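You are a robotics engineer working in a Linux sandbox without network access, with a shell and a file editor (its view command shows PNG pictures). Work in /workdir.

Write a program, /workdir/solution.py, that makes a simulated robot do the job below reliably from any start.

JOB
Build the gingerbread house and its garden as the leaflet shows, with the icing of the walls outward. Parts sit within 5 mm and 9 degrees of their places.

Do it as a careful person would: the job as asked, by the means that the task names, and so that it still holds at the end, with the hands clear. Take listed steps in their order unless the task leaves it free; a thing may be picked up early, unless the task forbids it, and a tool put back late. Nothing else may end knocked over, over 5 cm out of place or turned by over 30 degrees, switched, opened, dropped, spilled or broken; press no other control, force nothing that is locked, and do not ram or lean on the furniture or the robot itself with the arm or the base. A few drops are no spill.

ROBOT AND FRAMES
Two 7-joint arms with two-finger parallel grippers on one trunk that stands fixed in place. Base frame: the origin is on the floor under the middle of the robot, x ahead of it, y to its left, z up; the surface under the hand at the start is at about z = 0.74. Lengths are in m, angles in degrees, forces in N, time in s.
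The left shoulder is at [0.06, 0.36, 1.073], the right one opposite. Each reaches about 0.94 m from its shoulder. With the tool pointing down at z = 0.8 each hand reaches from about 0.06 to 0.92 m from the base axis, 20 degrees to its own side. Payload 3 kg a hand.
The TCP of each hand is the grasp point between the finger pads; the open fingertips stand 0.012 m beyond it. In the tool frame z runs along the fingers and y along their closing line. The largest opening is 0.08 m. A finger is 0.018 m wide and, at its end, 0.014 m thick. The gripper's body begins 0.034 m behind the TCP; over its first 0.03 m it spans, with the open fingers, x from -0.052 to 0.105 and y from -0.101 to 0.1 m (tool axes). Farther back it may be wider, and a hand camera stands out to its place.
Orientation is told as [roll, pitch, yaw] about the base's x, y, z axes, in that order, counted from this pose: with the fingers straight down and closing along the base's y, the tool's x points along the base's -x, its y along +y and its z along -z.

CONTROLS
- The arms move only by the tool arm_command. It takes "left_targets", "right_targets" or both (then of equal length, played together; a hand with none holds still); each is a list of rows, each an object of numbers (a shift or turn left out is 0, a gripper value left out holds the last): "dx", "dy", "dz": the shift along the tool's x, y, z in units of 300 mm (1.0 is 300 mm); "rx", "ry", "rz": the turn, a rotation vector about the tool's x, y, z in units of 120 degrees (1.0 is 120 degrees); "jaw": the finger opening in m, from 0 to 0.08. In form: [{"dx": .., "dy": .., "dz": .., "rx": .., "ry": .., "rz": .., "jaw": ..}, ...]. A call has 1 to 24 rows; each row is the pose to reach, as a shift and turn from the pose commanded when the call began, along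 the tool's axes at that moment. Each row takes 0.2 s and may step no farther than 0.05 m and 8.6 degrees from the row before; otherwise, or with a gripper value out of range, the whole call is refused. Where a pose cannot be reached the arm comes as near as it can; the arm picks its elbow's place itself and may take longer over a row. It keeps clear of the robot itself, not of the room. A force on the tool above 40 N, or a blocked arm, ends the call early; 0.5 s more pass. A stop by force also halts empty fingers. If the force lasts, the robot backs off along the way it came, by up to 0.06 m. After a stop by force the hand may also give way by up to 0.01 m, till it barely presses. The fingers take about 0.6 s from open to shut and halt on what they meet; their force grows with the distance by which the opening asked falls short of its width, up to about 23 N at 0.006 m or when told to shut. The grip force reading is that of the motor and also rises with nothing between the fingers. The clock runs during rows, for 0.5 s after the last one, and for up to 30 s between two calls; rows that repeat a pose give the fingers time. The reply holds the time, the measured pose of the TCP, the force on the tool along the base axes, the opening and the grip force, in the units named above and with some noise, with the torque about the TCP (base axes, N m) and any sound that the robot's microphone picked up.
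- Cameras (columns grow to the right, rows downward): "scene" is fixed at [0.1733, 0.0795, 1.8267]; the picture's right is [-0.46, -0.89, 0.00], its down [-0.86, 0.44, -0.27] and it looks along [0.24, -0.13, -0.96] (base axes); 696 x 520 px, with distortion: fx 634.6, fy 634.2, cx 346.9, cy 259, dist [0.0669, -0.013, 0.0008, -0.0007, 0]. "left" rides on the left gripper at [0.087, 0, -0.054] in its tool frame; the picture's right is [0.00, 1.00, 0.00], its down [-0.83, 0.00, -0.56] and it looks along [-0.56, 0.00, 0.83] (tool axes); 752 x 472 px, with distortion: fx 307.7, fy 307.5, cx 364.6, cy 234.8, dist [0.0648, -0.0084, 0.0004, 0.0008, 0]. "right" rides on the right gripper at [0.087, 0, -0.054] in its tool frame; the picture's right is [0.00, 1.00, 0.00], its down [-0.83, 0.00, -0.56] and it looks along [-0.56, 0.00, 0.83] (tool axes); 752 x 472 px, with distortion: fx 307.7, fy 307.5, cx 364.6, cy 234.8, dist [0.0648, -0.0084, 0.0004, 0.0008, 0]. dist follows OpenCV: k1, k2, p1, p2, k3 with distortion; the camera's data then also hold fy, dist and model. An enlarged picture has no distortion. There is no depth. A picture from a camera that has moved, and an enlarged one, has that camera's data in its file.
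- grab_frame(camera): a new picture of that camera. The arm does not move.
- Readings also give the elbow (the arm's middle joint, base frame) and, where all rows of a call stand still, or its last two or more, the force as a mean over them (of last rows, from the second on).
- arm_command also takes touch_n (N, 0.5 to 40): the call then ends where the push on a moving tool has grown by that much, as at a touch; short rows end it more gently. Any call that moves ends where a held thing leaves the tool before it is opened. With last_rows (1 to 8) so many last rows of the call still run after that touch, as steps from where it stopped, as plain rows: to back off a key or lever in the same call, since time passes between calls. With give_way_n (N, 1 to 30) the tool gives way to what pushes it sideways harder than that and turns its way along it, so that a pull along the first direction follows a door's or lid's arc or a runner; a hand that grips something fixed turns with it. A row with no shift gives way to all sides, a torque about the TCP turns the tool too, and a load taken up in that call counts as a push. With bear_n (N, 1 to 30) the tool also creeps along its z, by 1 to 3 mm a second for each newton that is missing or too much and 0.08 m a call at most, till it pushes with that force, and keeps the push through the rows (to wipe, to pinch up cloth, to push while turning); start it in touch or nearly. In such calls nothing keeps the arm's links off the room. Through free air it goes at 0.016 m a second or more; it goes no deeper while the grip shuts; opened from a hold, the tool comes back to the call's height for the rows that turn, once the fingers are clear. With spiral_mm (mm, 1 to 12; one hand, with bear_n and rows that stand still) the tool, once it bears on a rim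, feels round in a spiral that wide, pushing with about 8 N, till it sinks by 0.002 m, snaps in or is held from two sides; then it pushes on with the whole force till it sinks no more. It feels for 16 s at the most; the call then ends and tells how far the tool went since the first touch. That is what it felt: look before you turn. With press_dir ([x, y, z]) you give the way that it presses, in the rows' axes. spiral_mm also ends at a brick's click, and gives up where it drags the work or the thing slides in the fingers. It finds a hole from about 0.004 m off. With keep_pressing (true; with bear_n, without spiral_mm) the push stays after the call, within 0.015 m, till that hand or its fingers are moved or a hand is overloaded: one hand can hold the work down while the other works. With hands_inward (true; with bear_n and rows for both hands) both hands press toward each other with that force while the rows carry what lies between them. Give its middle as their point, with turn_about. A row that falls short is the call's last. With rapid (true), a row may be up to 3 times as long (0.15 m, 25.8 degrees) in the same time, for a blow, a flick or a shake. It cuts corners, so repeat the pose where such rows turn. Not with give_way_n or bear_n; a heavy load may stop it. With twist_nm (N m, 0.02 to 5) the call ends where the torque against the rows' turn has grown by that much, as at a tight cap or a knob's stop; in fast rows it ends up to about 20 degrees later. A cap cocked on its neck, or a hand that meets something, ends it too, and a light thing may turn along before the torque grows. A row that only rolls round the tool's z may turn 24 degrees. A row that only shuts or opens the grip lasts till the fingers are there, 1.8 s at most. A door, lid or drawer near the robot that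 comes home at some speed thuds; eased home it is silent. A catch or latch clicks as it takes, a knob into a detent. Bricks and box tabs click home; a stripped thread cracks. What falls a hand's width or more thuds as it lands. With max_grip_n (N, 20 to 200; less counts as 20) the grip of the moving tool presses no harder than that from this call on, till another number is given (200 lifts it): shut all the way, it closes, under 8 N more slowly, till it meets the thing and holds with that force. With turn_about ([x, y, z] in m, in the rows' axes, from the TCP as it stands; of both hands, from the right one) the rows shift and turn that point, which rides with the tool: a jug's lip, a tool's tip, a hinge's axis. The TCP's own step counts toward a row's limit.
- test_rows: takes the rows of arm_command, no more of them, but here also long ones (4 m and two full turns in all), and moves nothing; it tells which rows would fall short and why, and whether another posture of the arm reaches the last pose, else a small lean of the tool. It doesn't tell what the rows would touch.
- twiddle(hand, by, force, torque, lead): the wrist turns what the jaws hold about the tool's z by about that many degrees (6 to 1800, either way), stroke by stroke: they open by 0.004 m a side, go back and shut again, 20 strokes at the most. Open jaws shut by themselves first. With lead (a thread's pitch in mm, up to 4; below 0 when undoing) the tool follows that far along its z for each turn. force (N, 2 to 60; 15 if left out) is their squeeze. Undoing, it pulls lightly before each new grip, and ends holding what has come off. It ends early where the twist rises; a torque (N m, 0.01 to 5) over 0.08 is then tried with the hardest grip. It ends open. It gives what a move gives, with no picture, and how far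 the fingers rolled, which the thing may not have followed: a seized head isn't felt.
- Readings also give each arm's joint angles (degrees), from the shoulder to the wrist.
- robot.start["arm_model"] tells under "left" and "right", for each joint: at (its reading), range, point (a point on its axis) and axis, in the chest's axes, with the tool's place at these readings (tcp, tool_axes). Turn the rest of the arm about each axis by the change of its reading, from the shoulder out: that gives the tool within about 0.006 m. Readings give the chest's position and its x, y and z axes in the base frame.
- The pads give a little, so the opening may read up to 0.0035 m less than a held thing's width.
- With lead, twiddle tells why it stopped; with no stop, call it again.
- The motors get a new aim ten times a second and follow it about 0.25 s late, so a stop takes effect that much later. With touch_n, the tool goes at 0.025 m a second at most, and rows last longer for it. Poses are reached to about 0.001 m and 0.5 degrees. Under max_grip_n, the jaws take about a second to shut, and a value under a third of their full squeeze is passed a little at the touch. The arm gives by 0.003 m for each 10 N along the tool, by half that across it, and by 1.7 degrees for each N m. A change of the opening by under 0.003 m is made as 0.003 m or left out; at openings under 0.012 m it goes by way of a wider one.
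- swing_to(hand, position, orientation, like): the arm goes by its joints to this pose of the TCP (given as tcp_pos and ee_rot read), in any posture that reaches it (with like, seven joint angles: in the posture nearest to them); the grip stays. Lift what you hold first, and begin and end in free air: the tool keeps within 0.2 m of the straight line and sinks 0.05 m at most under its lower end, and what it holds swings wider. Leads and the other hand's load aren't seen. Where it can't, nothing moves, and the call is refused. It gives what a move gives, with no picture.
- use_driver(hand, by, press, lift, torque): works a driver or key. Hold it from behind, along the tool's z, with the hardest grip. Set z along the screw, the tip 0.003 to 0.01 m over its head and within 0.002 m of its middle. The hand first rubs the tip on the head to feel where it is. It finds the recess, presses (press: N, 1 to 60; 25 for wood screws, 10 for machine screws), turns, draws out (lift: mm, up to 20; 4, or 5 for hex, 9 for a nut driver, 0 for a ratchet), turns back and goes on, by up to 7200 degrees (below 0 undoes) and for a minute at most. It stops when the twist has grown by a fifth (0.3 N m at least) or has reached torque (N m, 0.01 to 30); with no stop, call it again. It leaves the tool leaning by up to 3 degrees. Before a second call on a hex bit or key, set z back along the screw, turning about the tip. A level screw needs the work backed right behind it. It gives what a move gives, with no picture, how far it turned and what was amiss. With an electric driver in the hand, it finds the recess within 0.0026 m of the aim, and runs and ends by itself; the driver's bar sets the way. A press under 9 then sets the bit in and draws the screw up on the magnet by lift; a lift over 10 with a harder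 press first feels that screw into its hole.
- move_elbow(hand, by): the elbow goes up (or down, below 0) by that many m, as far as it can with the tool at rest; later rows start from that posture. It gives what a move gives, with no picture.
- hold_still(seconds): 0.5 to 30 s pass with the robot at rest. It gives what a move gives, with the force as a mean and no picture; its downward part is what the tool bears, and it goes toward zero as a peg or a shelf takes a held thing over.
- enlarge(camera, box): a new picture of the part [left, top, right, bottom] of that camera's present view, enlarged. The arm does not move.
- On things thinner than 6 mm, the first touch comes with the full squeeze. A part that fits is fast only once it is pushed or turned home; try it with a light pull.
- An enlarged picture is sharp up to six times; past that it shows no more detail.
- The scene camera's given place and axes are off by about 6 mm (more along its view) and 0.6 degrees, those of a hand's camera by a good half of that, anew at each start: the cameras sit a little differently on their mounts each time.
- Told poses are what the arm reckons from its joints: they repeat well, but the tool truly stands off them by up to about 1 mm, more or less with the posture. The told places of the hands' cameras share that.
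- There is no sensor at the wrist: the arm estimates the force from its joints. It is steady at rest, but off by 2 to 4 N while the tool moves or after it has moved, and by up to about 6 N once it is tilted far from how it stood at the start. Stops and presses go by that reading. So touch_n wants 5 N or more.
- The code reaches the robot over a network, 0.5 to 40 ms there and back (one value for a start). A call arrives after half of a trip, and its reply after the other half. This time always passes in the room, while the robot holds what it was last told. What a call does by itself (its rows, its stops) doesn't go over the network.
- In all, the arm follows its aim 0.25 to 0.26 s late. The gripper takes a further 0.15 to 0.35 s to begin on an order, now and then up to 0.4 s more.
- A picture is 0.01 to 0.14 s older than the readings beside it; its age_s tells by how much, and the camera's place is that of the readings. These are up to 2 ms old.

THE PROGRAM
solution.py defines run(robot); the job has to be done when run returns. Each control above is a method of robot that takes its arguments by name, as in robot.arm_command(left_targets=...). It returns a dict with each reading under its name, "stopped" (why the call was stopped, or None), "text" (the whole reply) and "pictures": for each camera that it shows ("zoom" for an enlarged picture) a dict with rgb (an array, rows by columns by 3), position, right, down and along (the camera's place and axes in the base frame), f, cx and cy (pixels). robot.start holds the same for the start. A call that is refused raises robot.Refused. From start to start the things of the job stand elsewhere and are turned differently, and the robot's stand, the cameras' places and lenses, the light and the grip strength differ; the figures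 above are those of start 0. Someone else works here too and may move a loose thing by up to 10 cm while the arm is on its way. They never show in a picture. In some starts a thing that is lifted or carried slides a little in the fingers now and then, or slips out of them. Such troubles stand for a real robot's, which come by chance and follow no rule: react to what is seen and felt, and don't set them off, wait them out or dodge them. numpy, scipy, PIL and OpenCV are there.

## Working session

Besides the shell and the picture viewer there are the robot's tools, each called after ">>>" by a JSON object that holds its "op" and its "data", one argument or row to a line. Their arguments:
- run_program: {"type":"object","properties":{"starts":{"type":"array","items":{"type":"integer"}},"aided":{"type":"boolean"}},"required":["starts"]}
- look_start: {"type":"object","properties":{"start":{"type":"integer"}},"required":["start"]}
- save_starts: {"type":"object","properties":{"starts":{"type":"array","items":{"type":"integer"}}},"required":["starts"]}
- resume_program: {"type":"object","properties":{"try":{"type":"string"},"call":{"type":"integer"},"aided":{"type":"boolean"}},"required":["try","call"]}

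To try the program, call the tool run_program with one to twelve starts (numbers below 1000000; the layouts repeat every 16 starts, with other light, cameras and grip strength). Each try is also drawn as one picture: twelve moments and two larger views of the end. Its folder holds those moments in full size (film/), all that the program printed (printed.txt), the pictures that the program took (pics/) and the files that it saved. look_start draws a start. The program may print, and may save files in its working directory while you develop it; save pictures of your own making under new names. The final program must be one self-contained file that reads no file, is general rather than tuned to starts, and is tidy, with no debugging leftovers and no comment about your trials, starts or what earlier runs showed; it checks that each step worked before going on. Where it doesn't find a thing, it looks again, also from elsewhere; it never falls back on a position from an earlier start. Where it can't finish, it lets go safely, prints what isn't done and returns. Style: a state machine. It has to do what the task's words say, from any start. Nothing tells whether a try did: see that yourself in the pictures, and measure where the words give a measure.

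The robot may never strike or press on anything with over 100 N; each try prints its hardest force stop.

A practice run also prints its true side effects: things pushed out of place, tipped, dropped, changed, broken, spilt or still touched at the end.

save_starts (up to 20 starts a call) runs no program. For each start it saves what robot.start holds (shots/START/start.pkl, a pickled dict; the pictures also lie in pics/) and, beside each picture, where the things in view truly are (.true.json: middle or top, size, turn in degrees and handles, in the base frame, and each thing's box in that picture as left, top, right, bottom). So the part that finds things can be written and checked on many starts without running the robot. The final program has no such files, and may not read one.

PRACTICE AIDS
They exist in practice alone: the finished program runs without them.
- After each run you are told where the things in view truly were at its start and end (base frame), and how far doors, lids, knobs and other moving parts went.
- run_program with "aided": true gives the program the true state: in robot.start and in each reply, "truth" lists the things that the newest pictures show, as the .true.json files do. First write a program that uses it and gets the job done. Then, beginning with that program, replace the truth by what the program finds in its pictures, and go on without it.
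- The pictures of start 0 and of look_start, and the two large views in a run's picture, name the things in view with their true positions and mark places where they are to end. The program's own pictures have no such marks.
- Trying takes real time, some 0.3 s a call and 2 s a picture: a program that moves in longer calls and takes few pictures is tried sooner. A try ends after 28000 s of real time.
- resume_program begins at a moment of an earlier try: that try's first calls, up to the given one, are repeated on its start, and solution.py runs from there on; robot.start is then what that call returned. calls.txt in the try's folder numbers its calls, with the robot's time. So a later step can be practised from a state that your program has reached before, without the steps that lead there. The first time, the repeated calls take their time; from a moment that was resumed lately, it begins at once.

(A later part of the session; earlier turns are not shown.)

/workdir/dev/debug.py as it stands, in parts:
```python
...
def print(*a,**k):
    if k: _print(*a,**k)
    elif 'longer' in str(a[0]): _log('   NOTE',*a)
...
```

```bash
cd /workdir; cat dev/src/50_arm.py; sed -n 268,282p dev/src/65_world.py; cat dev/sim.py
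```

```text
# ----------------------------------------------------------------------------------------- arms

class Setback(Exception):
    """A step did not go as planned."""


class Chain:
    """The joints of an arm: where they put the tool, and which of their angles put it at a pose."""

    EASE = np.array([0, 10, 0, 110, 0, 65, -45.0])
    GIVE = np.array([100, 80, 80, 80, 110, 90, 170.0])
    SEEDS = np.array([(q3 / -2, 15, q3, 110, q5, 65, q7) for q3, q5 in ((0, 0), (50, -70), (-50, 70), (30, 70), (-30, -70))
                      for q7 in (-160, -45, 70)])

    def __init__(self, model, chest, side):
        self.side, self.zero = side, np.array(model["at"])
        self.low, self.high = np.array(model["range"]).T
        self.axes = unit(np.array(model["axis"])) @ chest[:3, :3].T
        self.points = moved(chest, 1000 * np.array(model["point"]))
        self.tool = chest @ told_pose(model["tcp"], model["tool_axes"])
        self.crosses = np.cross(np.eye(3), self.axes[:, None])

    def forward(self, joints):
        """The tool's poses, and the points and axes of the joints, for rows of joint angles."""
        turns = np.radians(joints - self.zero)[..., None, None]
        turns = np.eye(3) + np.sin(turns) * self.crosses + (1 - np.cos(turns)) * (self.crosses @ self.crosses)
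        pose, points, axes = np.tile(np.eye(4), (len(joints), 1, 1)), [], []
        for k in range(7):
            points.append(pose[:, :3, :3] @ self.points[k] + pose[:, :3, 3])
            axes.append(pose[:, :3, :3] @ self.axes[k])
            pose[:, :3, :3] = pose[:, :3, :3] @ turns[:, k]
            pose[:, :3, 3] = points[k] - pose[:, :3, :3] @ self.points[k]
        return pose @ self.tool, np.stack(points, 1), np.stack(axes, 1)

    def strain(self, joints):
        """How awkward each posture is."""
        room = np.minimum(joints - self.low, self.high - joints)
        return (((joints - self.EASE) / self.GIVE) ** 2 + 3 * ramp(room, 28, 0) ** 2).sum(-1)

    def solve(self, goal, joints, relax):
        """Steers rows of joint angles to the pose, easing their strain if told to; also tells which got there."""
        for left in range(30 if relax else 10, -1, -1):
            pose, points, axes = self.forward(joints)
            slopes = np.concatenate([np.cross(axes, pose[:, None, :3, 3] - points) / 300, axes], 2)
            miss = np.c_[(goal[:3, 3] - pose[:, :3, 3]) / 300,
                         Rotation.from_matrix(goal[:3, :3] @ pose[:, :3, :3].transpose(0, 2, 1)).as_rotvec()]
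            square = slopes.transpose(0, 2, 1) @ slopes
            drift = np.zeros_like(joints)
            if relax and left > 4:
                nudge = np.eye(7) * 0.5
                drift = np.clip(6 * (self.strain(joints[:, None] - nudge) - self.strain(joints[:, None] + nudge)), -0.2, 0.2)
            step = np.linalg.solve(square + 0.002 * np.eye(6), miss[..., None] - slopes.transpose(0, 2, 1) @ drift[..., None])
            step = np.degrees((slopes @ step)[..., 0] + drift)
            joints = np.clip(joints + step / np.maximum(np.abs(step).max(1, keepdims=True) / 25, 1), self.low + 3, self.high - 3)
        return joints, (norm(miss) < 0.004) & (np.linalg.eigvalsh(square)[:, 0] > 0.07 ** 2)

    def follow(self, joints, goal):
        """The posture that an arm would come to on a straight way to the goal, or None."""
        joints, reached = self.solve(goal, joints[None], False)
        return joints[0] if reached[0] else None

    def spheres(self, joints):
        """Balls that hold the arm from the elbow to the flange, as centres for each posture, and radii.

        The forearm bulges out to one side of the wrist.
        """
        pose, points, axes = self.forward(joints)
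        elbow, wrist, bulge = points[:, 3], points[:, 4], -self.side * axes[:, 5]
        centres = [elbow + share * (wrist - elbow) for share in (0, 0.25, 0.5, 0.75, 1)]
        centres += [wrist + out * bulge - back * axes[:, 4] for out, back in ((80, 0), (78, 65), (62, 125))]
        centres = np.concatenate([np.stack(centres, 1), moved(pose, [(0, 0, -255), (0, 0, -215), (0, 0, -150)])], 1)
        return centres, np.array([110, 95, 80, 75, 72, 58, 50, 48, 50, 62, 60.0])


def told_pose(position, axes):
    pose = frame(1000 * np.array(position))
    pose[:3, :3] = Rotation.from_matrix(np.array(axes).T).as_matrix()
    return pose


class Rig:
    """The robot, its latest readings and its two arms."""

    def __init__(self, robot):
        self.robot, self.readings = robot, robot.start
        self.arms = [Arm(self, "left"), Arm(self, "right")]

    def call(self, control, **arguments):
        try:
            reply = getattr(self.robot, control)(**arguments)
        except self.robot.Refused as refusal:
            raise Setback(f"{control} was refused: {refusal}") from refusal
        if "left_tcp_pos" in reply:
            self.readings = reply
        return reply


class Arm:
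    """One arm with its gripper and its camera.

    Its load is the part that it holds, at the pose held in the tool's frame.  Its mishaps are the poses
    of the tool at which something has gone wrong in the present step.
    """

    def __init__(self, rig, name):
        self.rig, self.name, self.side = rig, name, 1 if name == "left" else -1
        start = rig.readings
        self.chain = Chain(start["arm_model"][name], told_pose(start["chest position"], start["chest axes"]), self.side)
        self.picture = start["pictures"][name]
        self.shift, self.gain = np.zeros(3), np.ones(3)
        self.load, self.held, self.pinched, self.mishaps = None, None, 0.0, []
        self.mount = inverse(self.tool) @ told_pose(self.picture["position"],
                                                    [self.picture[axis] for axis in ("right", "down", "along")])

    def reading(self, name):
        return np.array(self.rig.readings[f"{self.name}_{name}"], float)

    @property
    def tool(self):
        return frame(1000 * self.reading("tcp_pos") + self.shift, *self.reading("ee_rot")) @ DOWN

    @property
    def joints(self):
        return self.reading("joint angles")

    @property
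    def opening(self):
        return 1000 * float(self.reading("grip_width"))

    @property
    def squeeze(self):
        return float(self.reading("gripper_force"))

    @property
    def other(self):
        return self.rig.arms[self.side > 0]

    def command(self, rows, **options):
        return self.rig.call("arm_command", **{f"{self.name}_targets": rows}, **options)["stopped"]

    def grip(self, opening):
        """Sets the opening.  The force limit is lifted near the shut end, where it would make the jaws hunt."""
        self.command([{"jaw": float(np.clip(opening, 0, 80)) / 1000}] * 3, max_grip_n=20 if opening > 10 else 200)

    def pinch(self, width):
        """Closes on a thing of this width just firmly enough to carry it, since the parts are soft or brittle."""
        self.grip(width - (3.7 if width > 12 else 2.45))
        if self.squeeze < (6.5 if 12 > width and self.opening > width - 0.8 else 3.5):
            self.grip(width - 6.7)
        self.pinched = self.opening

    def gripping(self):
        """Whether something is still between the fingers.  A grip that has gone slack is tightened first."""
        if self.squeeze < 2.5 and self.opening > self.pinched - 2.5:
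            self.grip(self.opening - 5)
        return self.squeeze > 1.5 and self.opening > self.pinched - 2.5

    def stands_at(self, goal):
        miss = offset(self.tool, goal)
        return norm(miss[:3]) < 5 and norm(miss[3:]) < 3

    def rows(self, goal, pace, lead=None):
        """The rows of a straight move to the goal; with a lead, the first row goes to that pose."""
        first, last = np.zeros(6) if lead is None else offset(self.tool, lead), offset(self.tool, goal)
        count = int(np.ceil(max(norm((last - first)[:3]) / pace, norm((last - first)[3:]) / 6, 1)))
        steps = np.linspace(first, last, count + 1)[lead is None:] / (300, 300, 300, 120, 120, 120)
        return [dict(zip(("dx", "dy", "dz", "rx", "ry", "rz"), step.tolist())) for step in steps]

    def glide(self, goal, pace=20.0, touch=None, lead=None):
        """Moves straight to the goal, by pace in each row.  Returns whether nothing stopped it."""
        for _ in range(8):
            rows = self.rows(goal, pace, lead)
            if self.command(rows[:24], **({"touch_n": touch} if touch else {})):
                return False
            if len(rows) <= 24:
                break
            lead = None
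        return True

    def move(self, goal, pace=20.0, touch=None):
        """Like glide, where the way should be free."""
        if not (self.glide(goal, pace, touch) and self.stands_at(goal)):
            raise Setback(f"the {self.name} hand was held up")

    def swing(self, joints):
        """Swings to a posture.  Returns whether the robot knew a way there."""
        goal = self.chain.forward(joints[None])[0][0]
        turn = Rotation.from_matrix((goal @ DOWN)[:3, :3]).as_euler("xyz", degrees=True)
        try:
            reply = self.rig.call("swing_to", hand=self.name, position=((goal[:3, 3] - self.shift) / 1000).tolist(),
                                  orientation=turn.tolist(), like=joints.tolist())
        except Setback:
            return False
        if reply["stopped"]:
            raise Setback(f"the {self.name} arm was stopped: {reply['stopped']}")
        return True

    def camera(self, tool):
        """The camera as it would stand with the tool at a pose."""
        return Camera(self.picture, tool @ self.mount,
                      hand_bodies(tool, self.opening) + hand_bodies(self.other.tool, self.other.opening))

    def look(self, point=None, radius=None):
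        """Takes a picture; with a point, an enlarged one that shows the given radius round it."""
        self.rig.call("hold_still", seconds=0.5)
        camera, picture = self.camera(self.tool), None
        if point is not None:
            half = max(radius * camera.focus[0] / norm(point - camera.origin), camera.size[1] / 8)
            half = half * camera.size / camera.size[1]
            if half[1] < camera.size[1] / 2.6:
                middle = np.clip(camera.project(point)[0], half, camera.size - half)
                window = np.r_[middle - half, middle + half].astype(int).tolist()
                picture = self.rig.call("enlarge", camera=self.name, box=window)["pictures"]["zoom"]
        picture = picture or self.rig.call("grab_frame", camera=self.name)["pictures"][self.name]
        return View(picture, camera.pose, camera.hands, self.gain)

    def anchor(self, view, point):
        """Corrects the view's pose by the base as it shows round a point, and returns the correction."""
        found = fit(self.base, [view], self.scene(self.base), (1, 1, 0.7, 0.03, 0.03, 0.15), (3, 2, 1.5), frame(point))
        correction = self.base.pose @ inverse(found.pose)
        view.pose = correction @ view.pose
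        return correction

    def follow(self, slab, views, least=1):
        """Follows a slab that was pushed a little, by more than least.  Returns whether the views show it there."""
        found = fit(slab, views, self.scene(slab), (5, 5, 0.7, 0.03, 0.03, 1.5), (10, 5, 2.5, 1.5))
        change, quality = offset(slab.pose, found.pose), found.quality if len(views) > 1 else found.last
        if quality > 0.4 and max(norm(change[:2]) / 2, abs(change[5]) / 0.8) > least:
            self.shift(slab, slab.pose @ frame((*change[:2], 0), rz=change[5]))
        return quality > 0.4
"""offline worlds from the survey-only runs 021/022"""
from off import *
import glob,sol
class Fake:
    class Refused(Exception): pass
def world(lay):
    d=glob.glob(f'/workdir/runs/02[12]_start{32+lay}')[0]; R=pickle.load(open(d+'/rec.pkl','rb'))
    r=Fake(); r.start=R['start']; j=Job(r); w=j.world
    for s,(n,p) in zip(w.slabs,R['slabs']): s.pose=p
    w.leaflets=[Body(LEAFLET,p) for n,p in R['leaflets']]
    kinds={k.name:k for k,_ in RACK_PARTS+BOARD_PARTS}
    for i,((n,p,_),h) in enumerate(zip(R['parts'],R['homes'])):
        w.parts.append(Part(kinds[n],(w.rack if i<10 else w.board) if h else None,p))
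    if os.path.exists('/workdir/dev/refined.pkl'):
        for i,p in pickle.load(open('/workdir/dev/refined.pkl','rb'))[lay].items(): w.parts[i].pose=p
    return j
def topview(w,size=1.0,x=(250,800),y=(-650,250)):
    im=np.zeros((int((x[1]-x[0])*size),int((y[1]-y[0])*size),3),np.uint8)+40
    col={GINGER:(30,80,160),WOOD:(120,170,210),RED:(0,0,255),GREEN:(0,200,0),YELLOW:(0,230,255),WHITE:(230,230,230),STRIPED:(200,120,255),0:(60,60,60),DARK:(0,0,0)}
    P=[(moved(b.pose,c),k) for b in w.leaflets+w.scene() for c,k in zip(b.shape.pieces,b.shape.colours)]
    for c,k in sorted(P,key=lambda e:e[0][:,2].max()):
        cv2.fillConvexPoly(im,cv2.convexHull(np.int32(np.c_[y[1]-c[:,1],x[1]-c[:,0]]*size)),col[k])
    return im
if __name__=='__main__':
    ims=[]
    for lay in range(16):
        w=world(lay).world; ims.append(label(topview(w,.5,(250,800),(-620,180)),str(lay)))
        print(lay,[p.kind.name for p in w.parts if p.pose is None],[f'{p.kind.name[:3]}:{p.centre[2]-740:.0f}/{angle(p.pose[:3,2],UP):.0f}' for p in w.parts[14:] if p.pose is not None])
    grid(ims,4)
```

```bash
cd /workdir; cat dev/src/10_geometry.py dev/src/20_shapes.py
```

```text
"""Builds the gingerbread house and its garden.

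The job is a state machine (class Job): survey the table, then for each part of the leaflet
find it, plan a grip, pick it, carry it, seat it and verify it.  Things are found by fitting
their shapes to the pictures of the hand cameras, which are calibrated on the holes of the base.

Lengths are in mm and angles in degrees; a pose is a 4x4 matrix in the robot's base frame.
"""
import itertools
from collections import namedtuple
from enum import Enum
from functools import cache, cached_property

import cv2
import numpy as np
from scipy import ndimage
from scipy.optimize import least_squares
from scipy.spatial import ConvexHull
from scipy.spatial.transform import Rotation


# ------------------------------------------------------------------------------------- geometry

def frame(place=(0, 0, 0), rx=0.0, ry=0.0, rz=0.0):
    """The pose at a place, turned about x, y and z in that order."""
    pose = np.eye(4)
    pose[:3, :3] = Rotation.from_euler("xyz", [rx, ry, rz], degrees=True).as_matrix()
    pose[:3, 3] = place
    return pose


def twist(vector):
    """The pose (or poses) of a shift and a rotation vector."""
    vector = np.asarray(vector, float)
    pose = np.zeros(vector.shape[:-1] + (4, 4))
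    pose[..., :3, :3] = Rotation.from_rotvec(vector[..., 3:], degrees=True).as_matrix()
    pose[..., :3, 3] = vector[..., :3]
    pose[..., 3, 3] = 1
    return pose


def offset(origin, pose):
    """The shift and the rotation vector that lead from origin to pose, in the axes of origin."""
    step = inverse(origin) @ pose
    return np.r_[step[:3, 3], Rotation.from_matrix(step[:3, :3]).as_rotvec(degrees=True)]


def inverse(pose):
    return np.linalg.inv(pose)


def moved(pose, points):
    """The points, given in the frame of a pose (or of several), in the frame outside it."""
    points = np.asarray(points, float)
    if pose.ndim == 2:
        return points @ pose[:3, :3].T + pose[:3, 3]
    return points @ pose[:, :3, :3].transpose(0, 2, 1) + pose[:, None, :3, 3]


def shifted(pose, shift):
    pose = pose.copy()
    pose[..., :3, 3] += shift
    return pose


def raised(pose, height):
    return shifted(pose, (0, 0, height))


def norm(vectors):
    return np.linalg.norm(vectors, axis=-1)


def unit(vectors):
    return vectors / (norm(vectors)[..., None] + 1e-12)


def angle(a, b):
    return np.degrees(np.arccos(np.clip((unit(np.asarray(a, float)) * unit(np.asarray(b, float))).sum(-1), -1, 1)))


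def heading(vector):
    return np.degrees(np.arctan2(vector[1], vector[0]))


def ramp(value, zero, one):
    return np.clip((value - zero) / (one - zero), 0, 1)


UP = np.array([0.0, 0.0, 1.0])
DOWN = frame(ry=180)
HALF_TURN = frame(rz=180)


# --------------------------------------------------------------------------------------- shapes

GINGER, WOOD, RED, GREEN, YELLOW, WHITE, DARK = (1 << bit for bit in range(7))
STRIPED = RED | WHITE

Rim = namedtuple("Rim", "point tangent outward faces colour")


class Shape:
    """A solid made of convex pieces, each a cloud of corners with a colour, and of dark holes in its top.

    It looks the same after each of spins equal turns about its z.
    """

    def __init__(self, pieces, holes=(), spins=1, spacing=2.5, rim_above=-np.inf):
        self.pieces = [np.asarray(corners, float) for corners, _ in pieces]
        self.colours = np.array([colour for _, colour in pieces])
        self.corners = np.vstack(self.pieces)
        self.centre = (self.corners.min(0) + self.corners.max(0)) / 2
        self.radius = norm(self.corners - self.centre).max()
        self.holes = holes
        self.spins = np.array([frame(rz=360 * k / spins) for k in range(spins)])
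        self.hulls = [ConvexHull(corners) for corners in self.pieces]
        self.planes = [np.unique(hull.equations.round(5), axis=0) for hull in self.hulls]
        samples = [sample for hull, colour in zip(self.hulls, self.colours)
                   for sample in self._edges(hull, colour, spacing) if sample[0][2] > rim_above]
        samples += [sample for hole in holes for sample in self._hole(hole)]
        self.rim = Rim(*(np.array(column) for column in zip(*samples)))
        self.core, self.core_colour = self._core()

    @staticmethod
    def _edges(hull, colour, spacing):
        for face, (corners, neighbours) in enumerate(zip(hull.simplices, hull.neighbors)):
            for opposite, other in enumerate(neighbours):
                normals = hull.equations[[face, other], :3]
                if other > face and normals[0] @ normals[1] < 0.9999:
                    a, b = hull.points[np.delete(corners, opposite)]
                    for point in along(a, b, spacing):
                        yield point, unit(b - a), normals.sum(0), normals, colour

    @staticmethod
    def _hole(outline):
        for a, b in zip(outline, np.roll(outline, -1, 0)):
            outward = np.cross(unit(b - a), UP)
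            for point in along(a, b, 3.0):
                yield point, unit(b - a), outward, (UP - 1.5 * outward, -UP), DARK

    def _core(self):
        """Points spread through the solid, with their colours."""
        random = np.random.default_rng(0)
        share = np.array([hull.area for hull in self.hulls])
        points, colours = [], []
        for corners, planes, colour, count in zip(self.pieces, self.planes, self.colours, 80 * share / share.sum()):
            cloud = random.uniform(corners.min(0), corners.max(0), (2000, 3))
            cloud = cloud[(cloud @ planes[:, :3].T + planes[:, 3]).max(1) < -1.0]
            gap = norm(cloud - cloud.mean(0))
            for _ in range(max(int(count), 6)):
                points.append(cloud[np.argmax(gap)])
                colours.append(colour)
                gap = np.minimum(gap, norm(cloud - points[-1]))
        return np.array(points), np.array(colours)

    def squashed(self, axis, ratio):
        """The shape as it is when pressed to a share of its width along an axis."""
        return Shape([(corners + (ratio - 1) * np.outer((corners - self.centre) @ axis, axis), colour)
                      for corners, colour in zip(self.pieces, self.colours)], spins=len(self.spins))

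    @cached_property
    def skin(self):
        """The corners, and points along the edges and over the faces."""
        faces = [along(start, end, 5.0) for hull in self.hulls for a, b, c in hull.points[hull.simplices]
                 for start, end in zip(np.linspace(a, b, 24), np.linspace(a, c, 24))]
        return np.vstack([thinned(self.corners, 2.0), thinned(self.rim.point, 3.5), thinned(np.vstack(faces), 8.0)])


class Body:
    """A shape at a pose."""

    def __init__(self, shape, pose=None):
        self.shape, self.pose = shape, pose

    @property
    def centre(self):
        return moved(self.pose, self.shape.centre)


def difference(shape, pose, other):
    """How far the shape's middle is shifted between two poses, and the least angle by which it is turned."""
    shift = norm(moved(pose, shape.centre) - moved(other, shape.centre))
    if len(shape.spins) > 2:
        turn = angle(pose[:3, 2], other[:3, 2])
        return shift, min(turn, 180 - turn) if shape is STICK else turn
    return shift, min(norm(offset(pose @ spin, other)[3:]) for spin in shape.spins)


def along(a, b, spacing):
    count = max(1, int(round(norm(b - a) / spacing)))
    return a + (np.arange(count)[:, None] + 0.5) / count * (b - a)


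def thinned(points, spacing):
    return points[np.unique(np.round(points / spacing), axis=0, return_index=True)[1]]


def box(xs, ys, zs):
    return np.array(list(itertools.product(xs, ys, zs)), float)


def turned(profile, sides=20):
    """The corners of a solid of revolution about z, from (radius, height) pairs."""
    turns = np.arange(sides) * 2 * np.pi / sides
    return np.array([(r * np.cos(a), r * np.sin(a), z) for r, z in profile for a in turns])


def rod(a, b, radius):
    axis = unit(np.subtract(b, a))
    side = unit(np.cross(axis, (0.0, 1.0, 0.0)))
    ring = turned([(radius, 0)], 12) @ np.array([side, np.cross(axis, side), axis])
    return np.vstack([ring + a, ring + b])


def slab(half_x, half_y, radius, bottom, top=0.0):
    ring = turned([(radius, bottom), (radius, top)], 16) @ frame(rz=11.25)[:3, :3]
    return ring + np.sign(ring) * (half_x - radius, half_y - radius, 0)


def biscuit(middles, sides=(), tab=None):
    """A plate in the xz plane, from the right halves of its middle pieces and from its pieces on the right."""
    outlines = [[(sign * x, z) for x, z in half for sign in (1, -1)] for half in middles]
    outlines += [[(sign * x, z) for x, z in side] for side in sides for sign in (1, -1)]
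    pieces = [[(x, y, z) for x, z in outline for y in (-4, 4)] for outline in outlines]
    if tab:
        pieces.append(np.vstack([box((-tab, tab), (-4, 4), (0, -11)), box((3 - tab, tab - 3), (-1.5, 1.5), (-14,))]))
    return Shape([(corners, GINGER) for corners in pieces], spins=2)


def slot(x, y, half_x, half_y):
    return np.array([(x + i * half_x, y + j * half_y, -1.3) for i, j in ((1, 1), (-1, 1), (-1, -1), (1, -1))])


def bore(x, y, radius):
    return turned([(radius, -1.3)], 16 if radius > 4 else 10) + (x, y, 0)


def cane():
    bend = [(12 - 12 * np.cos(a), 0, 46 + 12 * np.sin(a)) for a in np.linspace(0, np.pi, 7)]
    spine = np.array([(0, 0, -14)] + bend + [(24, 0, 39.5)], float)
    return Shape([(rod(a - unit(b - a) * (a[2] > 0), b, 4.9), STRIPED) for a, b in zip(spine, spine[1:])])


GABLE = biscuit([[(46, 0), (46, 63.3), (2.2, 94)]],
                [[(46, 38), (58.5, 45.5), (56, 56.3), (46, 63.3)],
                 [(58.5, 45.5), (66.5, 57.5), (61, 61.5), (56, 56.3)]], tab=30)
WALL = biscuit([[(41, 0), (41, 60)]], tab=24)
FENCE = biscuit([[(38, 0), (38, 24)]], [[(x - 9.5, 24), (x + 9.5, 24), (x, 32)] for x in (9.5, 28.5)], tab=22)
LOWER_TREE = biscuit([[(31, 0), (31, 2), (17, 22)], [(25.5, 22), (20, 31)]],
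                     [[(4.6, 31), (20, 31), (12, 44), (4.6, 44)], [(4.6, 44), (19.5, 44), (7.3, 64), (4.6, 64)]], tab=14)
UPPER_TREE = biscuit([[(20, 31), (12, 44)], [(19.5, 44), (0.3, 76)]],
                     [[(4.6, 0), (31, 0), (31, 2), (17, 22), (4.6, 22)], [(4.6, 22), (25.5, 22), (20, 31), (4.6, 31)]])
ROOF = Shape([(turned([(10, 7), (10, 19.5), (8, 22)]), RED), (box((-33, 33), (-62, 62), (0, 7)), GINGER)],
             spins=2)
STICK = Shape([(turned([(7, -60), (7, 60)]), STRIPED)], spins=24)
CANE = cane()
LOLLIPOP = Shape([(moved(frame(rx=90), turned([(13, -5), (15, -3), (15, 3), (13, 5)], 28)), YELLOW),
                  (turned([(1.2, -58), (2.2, -56.8), (2.2, -14)], 10), WHITE)], spins=2)
GUMDROP_PROFILE = [(8.5, 0), (9, 1), (8.6, 14), (7.8, 17.5), (6.2, 20)]
RED_GUMDROP = Shape([(turned(GUMDROP_PROFILE), RED)], spins=24)
GREEN_GUMDROP = Shape([(turned(GUMDROP_PROFILE), GREEN)], spins=24)

WALL_FACE = box(np.arange(-34, 35, 1.5), (-4.1,), np.arange(6, 55, 1.5))

BASE_HOLES = ([slot(0, y, 30.5, 4.25) for y in (-16, 76)] + [bore(-116, -38, 2.8)]
              + [hole for side in (-1, 1) for hole in (
                  slot(42 * side, 30, 4.25, 24.5), slot(108 * side, 44, 14.5, 4.25), slot(98 * side, -90, 22.5, 4.25),
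                  bore(21 * side, -52, 9.7), bore(21 * side, -90, 9.7), bore(62 * side, -52, 5.1))])
BASE_HEIGHT, TRAY_HEIGHT = 20.0, 18.0
BASE = Shape([(slab(146.8, 106.8, 15, -BASE_HEIGHT), WHITE), (slab(150, 110, 15, -BASE_HEIGHT, -15), WHITE)],
             BASE_HOLES, spacing=8, rim_above=-0.1)
RACK = Shape([(slab(110, 145, 8, -TRAY_HEIGHT), WOOD)], spacing=6)
BOARD = Shape([(slab(110, 145, 8, -TRAY_HEIGHT), WOOD)]
              + [(box((x - 4, x + 4), (y - 2.5, y + 2.5), (0, 8)), 0) for x in (-45, 45) for y in (-27.5, -8.5)],
              spacing=6)
LEAFLET = Shape([([(x, y, z) for x in (-230, 230) for y, z in ((0, 0), (120, 275), (150, 275), (260, 0))], WHITE)],
                spacing=50)
NEIGHBOURS = Shape([(box((-700, -160), (-250, 400), (-TRAY_HEIGHT, 60)), 0)], spacing=200)

FINGER = Shape([(box((-9, 9), (0, 14.5), (-7, 12)), DARK),
                (np.vstack([box((-9, 9), (2, 15), (-7,)), box((-10.5, 10.5), (2, 26), (-25, -34))]), WHITE)])
PALM = Shape([(np.vstack([box((-19, 19), (-101, 101), (-34,)), box((-31, 31), (-101, 101), (-100, -110))]), WHITE),
              (box((-52, -20), (-16, 16), (-46, -82)), DARK),
              ([(x, y, -h) for x, h in ((76, 62), (97, 49), (111, 69), (91, 83)) for y in (-14, 14)], DARK),
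              ([(x, y, -h) for x, h in ((25, 88), (25, 102), (80, 66), (90, 80)) for y in (-10, 10)], DARK),
              (turned([(46, -105), (46, -160)], 12), WHITE)], spacing=4)
```

```bash
cd /workdir; cat dev/slips.py | head -40; python dev/slips.py 37 | cut -c1-200 | head -70; cat dev/t42.py; cat dev/t48.py | head -30; cat dev/x_drop.py
```

```text
import glob,re,sys
tot=0
for d in sorted(glob.glob('/workdir/runs/0*_start*')):
    try: L=open(d+'/log.txt').read().split('\n')
    except: continue
    if int(d.split('/')[-1][:3])<int(sys.argv[1]): continue
    picks=sum(' PICK ' in l for l in L)
    if picks<8: continue
    tot+=1; ev=[]; pick=0; st=''; clock=0
    for i,l in enumerate(L):
        m=re.match(r'(-?\d+) ([A-Z_]+) call (\d+) clock (\d+)',l)
        if m:
            step,st,clock=m[1],m[2],int(m[4])
            if st=='CARRY' and prev=='PICK': pick=clock
            prev=st
        if ('STOP' in l and 'left the tool' in l) or 'slipped out' in l:
            nxt=next((int(m[4]) for k in L[i:] if (m:=re.match(r'(-?\d+) ([A-Z_]+) call (\d+) clock (\d+)',k))),0)
            skipped=any('SKIPPED' in k for k in L[i:next((j for j in range(i,len(L)) if re.match(rf'{int(step)+1} ',L[j])),len(L))])
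            e=f'{step}:{st[:4]}+{nxt-pick}{"!" if skipped else ""}'
            if not ev or ev[-1].split(':')[0]!=step or 'STOP' in l: ev.append(e)
    print(d.split('/')[-1][:3],d.split('start')[-1],picks,*ev,end=' | ')
print(tot)
040 80 12 | 040 82 13 | 040 85 13 | 040 87 12 | 041 101 22 | 041 102 20 1:PICK+52 7:CARR+8 7:PICK+54 | 041 103 46 11:CARR+11! 14:CARR+4! | 041 104 21 | 041 107 25 | 041 89 22 | 041 90 20 10:CARR+4 | 0
from t40 import *
import time
def describe(j,p,step):
    s=j.strategy; t=time.time(); goal=s.goal(step); r=s.route(p,goal,None)
    if r: out=f'route {r.arm.name} cost {r.cost:.1f} w {r.hold.width:.1f} own {any(r.hold is h for h in p.kind.holds)} way {r.pick.way[:2].round(1)} tilt {angle(r.pick.tool[:3,2],-UP):.0f} gap {r.pick.gap} -> {"goal" if r.target.step else py(r.target.pose)} {"relay" if r.relay else ""}'
    elif s.within_reach(p): out='reach but no route'
    elif o:=s.obstacle(p): out='obstacle '+o.kind.name
    elif d:=s.drag(p): out=f'drag {d.shift.round()} cost {d.stance.cost:.1f} way {d.stance.way[:2].round(1)} tool {py(d.stance.tool@DOWN)}'
    else: out='NOTHING'
    return out+f' [{time.time()-t:.0f}s]'
if __name__=='__main__':
  for c in CASES:
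    k=lastfit(*c); j,d,R=W(c[0],k); p=j.world.parts[-1]; step=STEPS[R['rec'][k]['step']]
    print(c[0],p.kind.name,describe(j,p,step),flush=True)
    t=time.time(); d=j.strategy.drag(p); print('     drag',d and (d.shift.round(),round(d.stance.cost,1),d.stance.way,py(d.stance.tool@DOWN)),round(time.time()-t))
from t40 import *
CASES2=[('043_start36','no grip would bring',0),('043_start43','no grip would bring',0),('043_start37','NOTE drag',0),('043_start37','NOTE drag',4),('043_start41','no grip would do',0),('043_start42','NOTE drag(back',0),('043_start42','no grip would bring',0),('043_start39','NOTE drag',0),('043_start39','NOTE drag',2),('043_start39','no grip would do',0)]
if __name__=='__main__':
    ims=[]
    for c in CASES2:
        k=lastfit(*c); j,d,R=W(c[0],k); r=R['rec'][k]; print(c,k,r['name'],py(r['pose']),round(r['q'],2))
        sh=getattr(sol,r['name']); b=Body(sh,r['pose']); cc=b.centre
        tv=topview(j.world,1.25,(cc[0]-150,cc[0]+150),(cc[1]-150,cc[1]+150)); ims.append(label(cv2.resize(tv,(300,300)),c[0][4:]+' '+r['name']))
        for v in views(d,r)[:1]: ims.append(cv2.resize(draw(v,[b],unpack(r['scene'])),(480,300)))
    cv2.imwrite('/workdir/pics/a.png',np.vstack([np.hstack(ims[i:i+4]) for i in range(0,len(ims),4)]))

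_RND=np.random.default_rng(); _DROP=[None]; _COUNT=[0]; _P=0.27
def _let_fall(arm):
    w=arm.opening; _log('   NOTE DROPPED',arm.load.kind.name,_py(arm.tool@arm.held)[:3].round()); _COUNT[0]+=1; _DROP[0]=None
    arm.grip(w+5); arm.grip(max(w-3,0.5)); raise Setback('dropped on purpose')
_swing=Arm.swing
def _dswing(self,joints):
    if self.load and _DROP[0] is not None:
        f=_DROP[0]
        if f>0 and not _swing(self,self.joints+f*(joints-self.joints)): return False
        _let_fall(self)
    return _swing(self,joints)
Arm.swing=_dswing
_pick=Job.pick
def _dpick(self):
    r=_pick(self); _DROP[0]=None
    if r is State.CARRY and self.setbacks<1 and _RND.random()<_P*(1.6 if self.part.kind in (LOLLY,CANDY_CANE,SUGAR_STICK) else 0.6 if self.part.kind in (RED_DROP,GREEN_DROP) else 1):
        u=_RND.random()
        if u<0.15: _let_fall(self.arm)
        _DROP[0]=0 if u<0.3 else _RND.uniform(0.1,1)
    return r
Job.pick=_dpick
```

```bash
cd /workdir; python dev/slips.py 37 | fold -w 220; cat dev/off.py | head -50; cat dev/ed.py; cat dev/w27.py | head -40; python -c "import mujoco; print(mujoco.__version__)"
```

```text
040 80 12 | 040 82 13 | 040 85 13 | 040 87 12 | 041 101 22 | 041 102 20 1:PICK+52 7:CARR+8 7:PICK+54 | 041 103 46 11:CARR+11! 14:CARR+4! | 041 104 21 | 041 107 25 | 041 89 22 | 041 90 20 10:CARR+4 | 041 92 26 18:ALIG+18!
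 | 041 93 21 13:CARR+3! | 041 96 20 | 041 97 28 17:CARR+4 | 041 99 22 | 043 32 25 | 043 33 39 | 043 34 34 2:CARR+5 | 043 36 35 | 043 38 27 1:PICK+94 | 043 39 27 1:PICK+41 | 043 43 40 | 23
"""offline helpers"""
import pickle,time,sys,os
from sol import *
np.set_printoptions(precision=2,suppress=True,linewidth=170)
def campose(p):
    T=np.eye(4); T[:3,:3]=Rotation.from_matrix(np.array([p['right'],p['down'],p['along']]).T).as_matrix(); T[:3,3]=np.array(p['position'])*1000; return T
def toolpose(rep,h): return frame(np.array(rep[h+'_tcp_pos'])*1000,*rep[h+'_ee_rot'])@DOWN
def handbodies(T,w): return [Body(PALM,T),Body(FINGER,T@frame((0,w/2,0))),Body(FINGER,T@HALF_TURN@frame((0,w/2,0)))]
def mkview(e,corr=None,gain=1):
    T=campose(e['p']); T=T if corr is None else corr(e['h'],T)
    return View(e['p'],T,handbodies(toolpose(e['rep'],e['h']),e['rep'][e['h']+'_grip_width']*1000),gain)
def draw(view,bodies,scene=None,zoom=1,crop=None,edges=False,size=None):
    im=np.clip(view.rgb,0,255).astype(np.uint8)[...,::-1].copy(); o=np.zeros(2)
    if crop is not None:
        c,ins=view.project(crop.centre[None]); r=1.35*crop.shape.radius*view.focus[0]/norm(crop.centre-view.origin)+6
        if size: zoom=size/(2*r)
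        o=c[0]-r; n=size or int(2*r*zoom)
        im=cv2.warpAffine(im,np.array([[zoom,0,-o[0]*zoom],[0,zoom,-o[1]*zoom]],float),(n,n),flags=cv2.INTER_CUBIC)
    elif zoom!=1: im=cv2.warpAffine(im,np.array([[zoom,0,0],[0,zoom,0]],float),(int(im.shape[1]*zoom),int(im.shape[0]*zoom)),flags=cv2.INTER_CUBIC)
    for b in bodies:
        sc=[x for x in (scene if scene is not None else bodies) if x is not b and x.shape is not b.shape or norm(x.centre-b.centre)>12]
        pts=view.outline(b,sc)[1]
        for u in view.project(pts)[0]: cv2.circle(im,tuple(((u-o)*zoom*8).astype(int)),6,(255,255,0),-1,cv2.LINE_AA,3)
        if edges and (e:=view.edges(b,sc,2)):
            for u in view.project(e.seen)[0]: cv2.circle(im,tuple(((u-o)*zoom*8).astype(int)),6,(255,0,255),-1,cv2.LINE_AA,3)
    return im
def grid(ims,cols,f='/workdir/pics/a.png',scale=1):
    h=max(i.shape[0] for i in ims);w=max(i.shape[1] for i in ims);rows=-(-len(ims)//cols)
    M=np.zeros((h*rows,w*cols,3),np.uint8)
    for k,i in enumerate(ims): M[k//cols*h:k//cols*h+i.shape[0],k%cols*w:k%cols*w+i.shape[1]]=i
    if scale!=1: M=cv2.resize(M,None,fx=scale,fy=scale,interpolation=cv2.INTER_AREA)
    cv2.imwrite(f,M)
def label(im,s): cv2.putText(im,s,(2,12),0,.42,(0,0,0),3); cv2.putText(im,s,(2,12),0,.42,(0,255,255),1); return im
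def py(T): return np.r_[T[:3,3],Rotation.from_matrix(T[:3,:3]).as_euler('xyz',degrees=True)]
import glob
def path(f): return f if f.startswith('/') else glob.glob('/workdir/dev/src/'+f+'*')[0]
def sub(f,a,b):
    f=path(f); s=open(f).read(); assert s.count(a)==1,(f,s.count(a),a[:80]); open(f,'w').write(s.replace(a,b))
def between(f,a,z,b):
    """replace from the start of a up to the start of z (or the end if z is None)"""
    f=path(f); s=open(f).read(); assert s.count(a)==1,(f,s.count(a),a); i=s.index(a); j=len(s) if z is None else s.index(z,i+1); open(f,'w').write(s[:i]+b+s[j:])
"""world as recorded at a fit: W(run, idx)"""
from show import *
from sim import Fake
def W(run,k):
    d,R=load(run); r=Fake(); r.start=R['start']; j=Job(r); w=j.world; rec=R['rec'][k]
    w.leaflets=[Body(LEAFLET,p) for n,p in R['leaflets']]
    kinds={}
    for kd,_ in RACK_PARTS+BOARD_PARTS: kinds[[n for n,v in vars(sol).items() if v is kd.shape][0]]=kd
    L=rec['scene']+[(rec['name'],rec['pose'])]
    for n,p in L:
        if n in('BASE','RACK','BOARD'): getattr(w,n.lower()).pose=p
    for n,p in L:
        if n in kinds:
            q=Part(kinds[n],None,p); q.slab=w.holder(q); w.parts.append(q)
            for s in STEPS:
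                if s.kind.shape is q.shape and difference(q.shape,p,w.base.pose@s.goal)[0]<5: q.step=s; q.slab=w.base
    for a,(m,s,g) in zip(w.arms,R['arms']): a.mount,a.shift,a.gain=m,s,g
    return j,d,R
def first(run,name,n=0):
    d,R=load(run); return [k for k,r in enumerate(R['rec']) if r['name']==name][n]
def py(T): return np.r_[T[:3,3],Rotation.from_matrix(T[:3,:3]).as_euler('xyz',degrees=True)].round(1)
3.10.0
```

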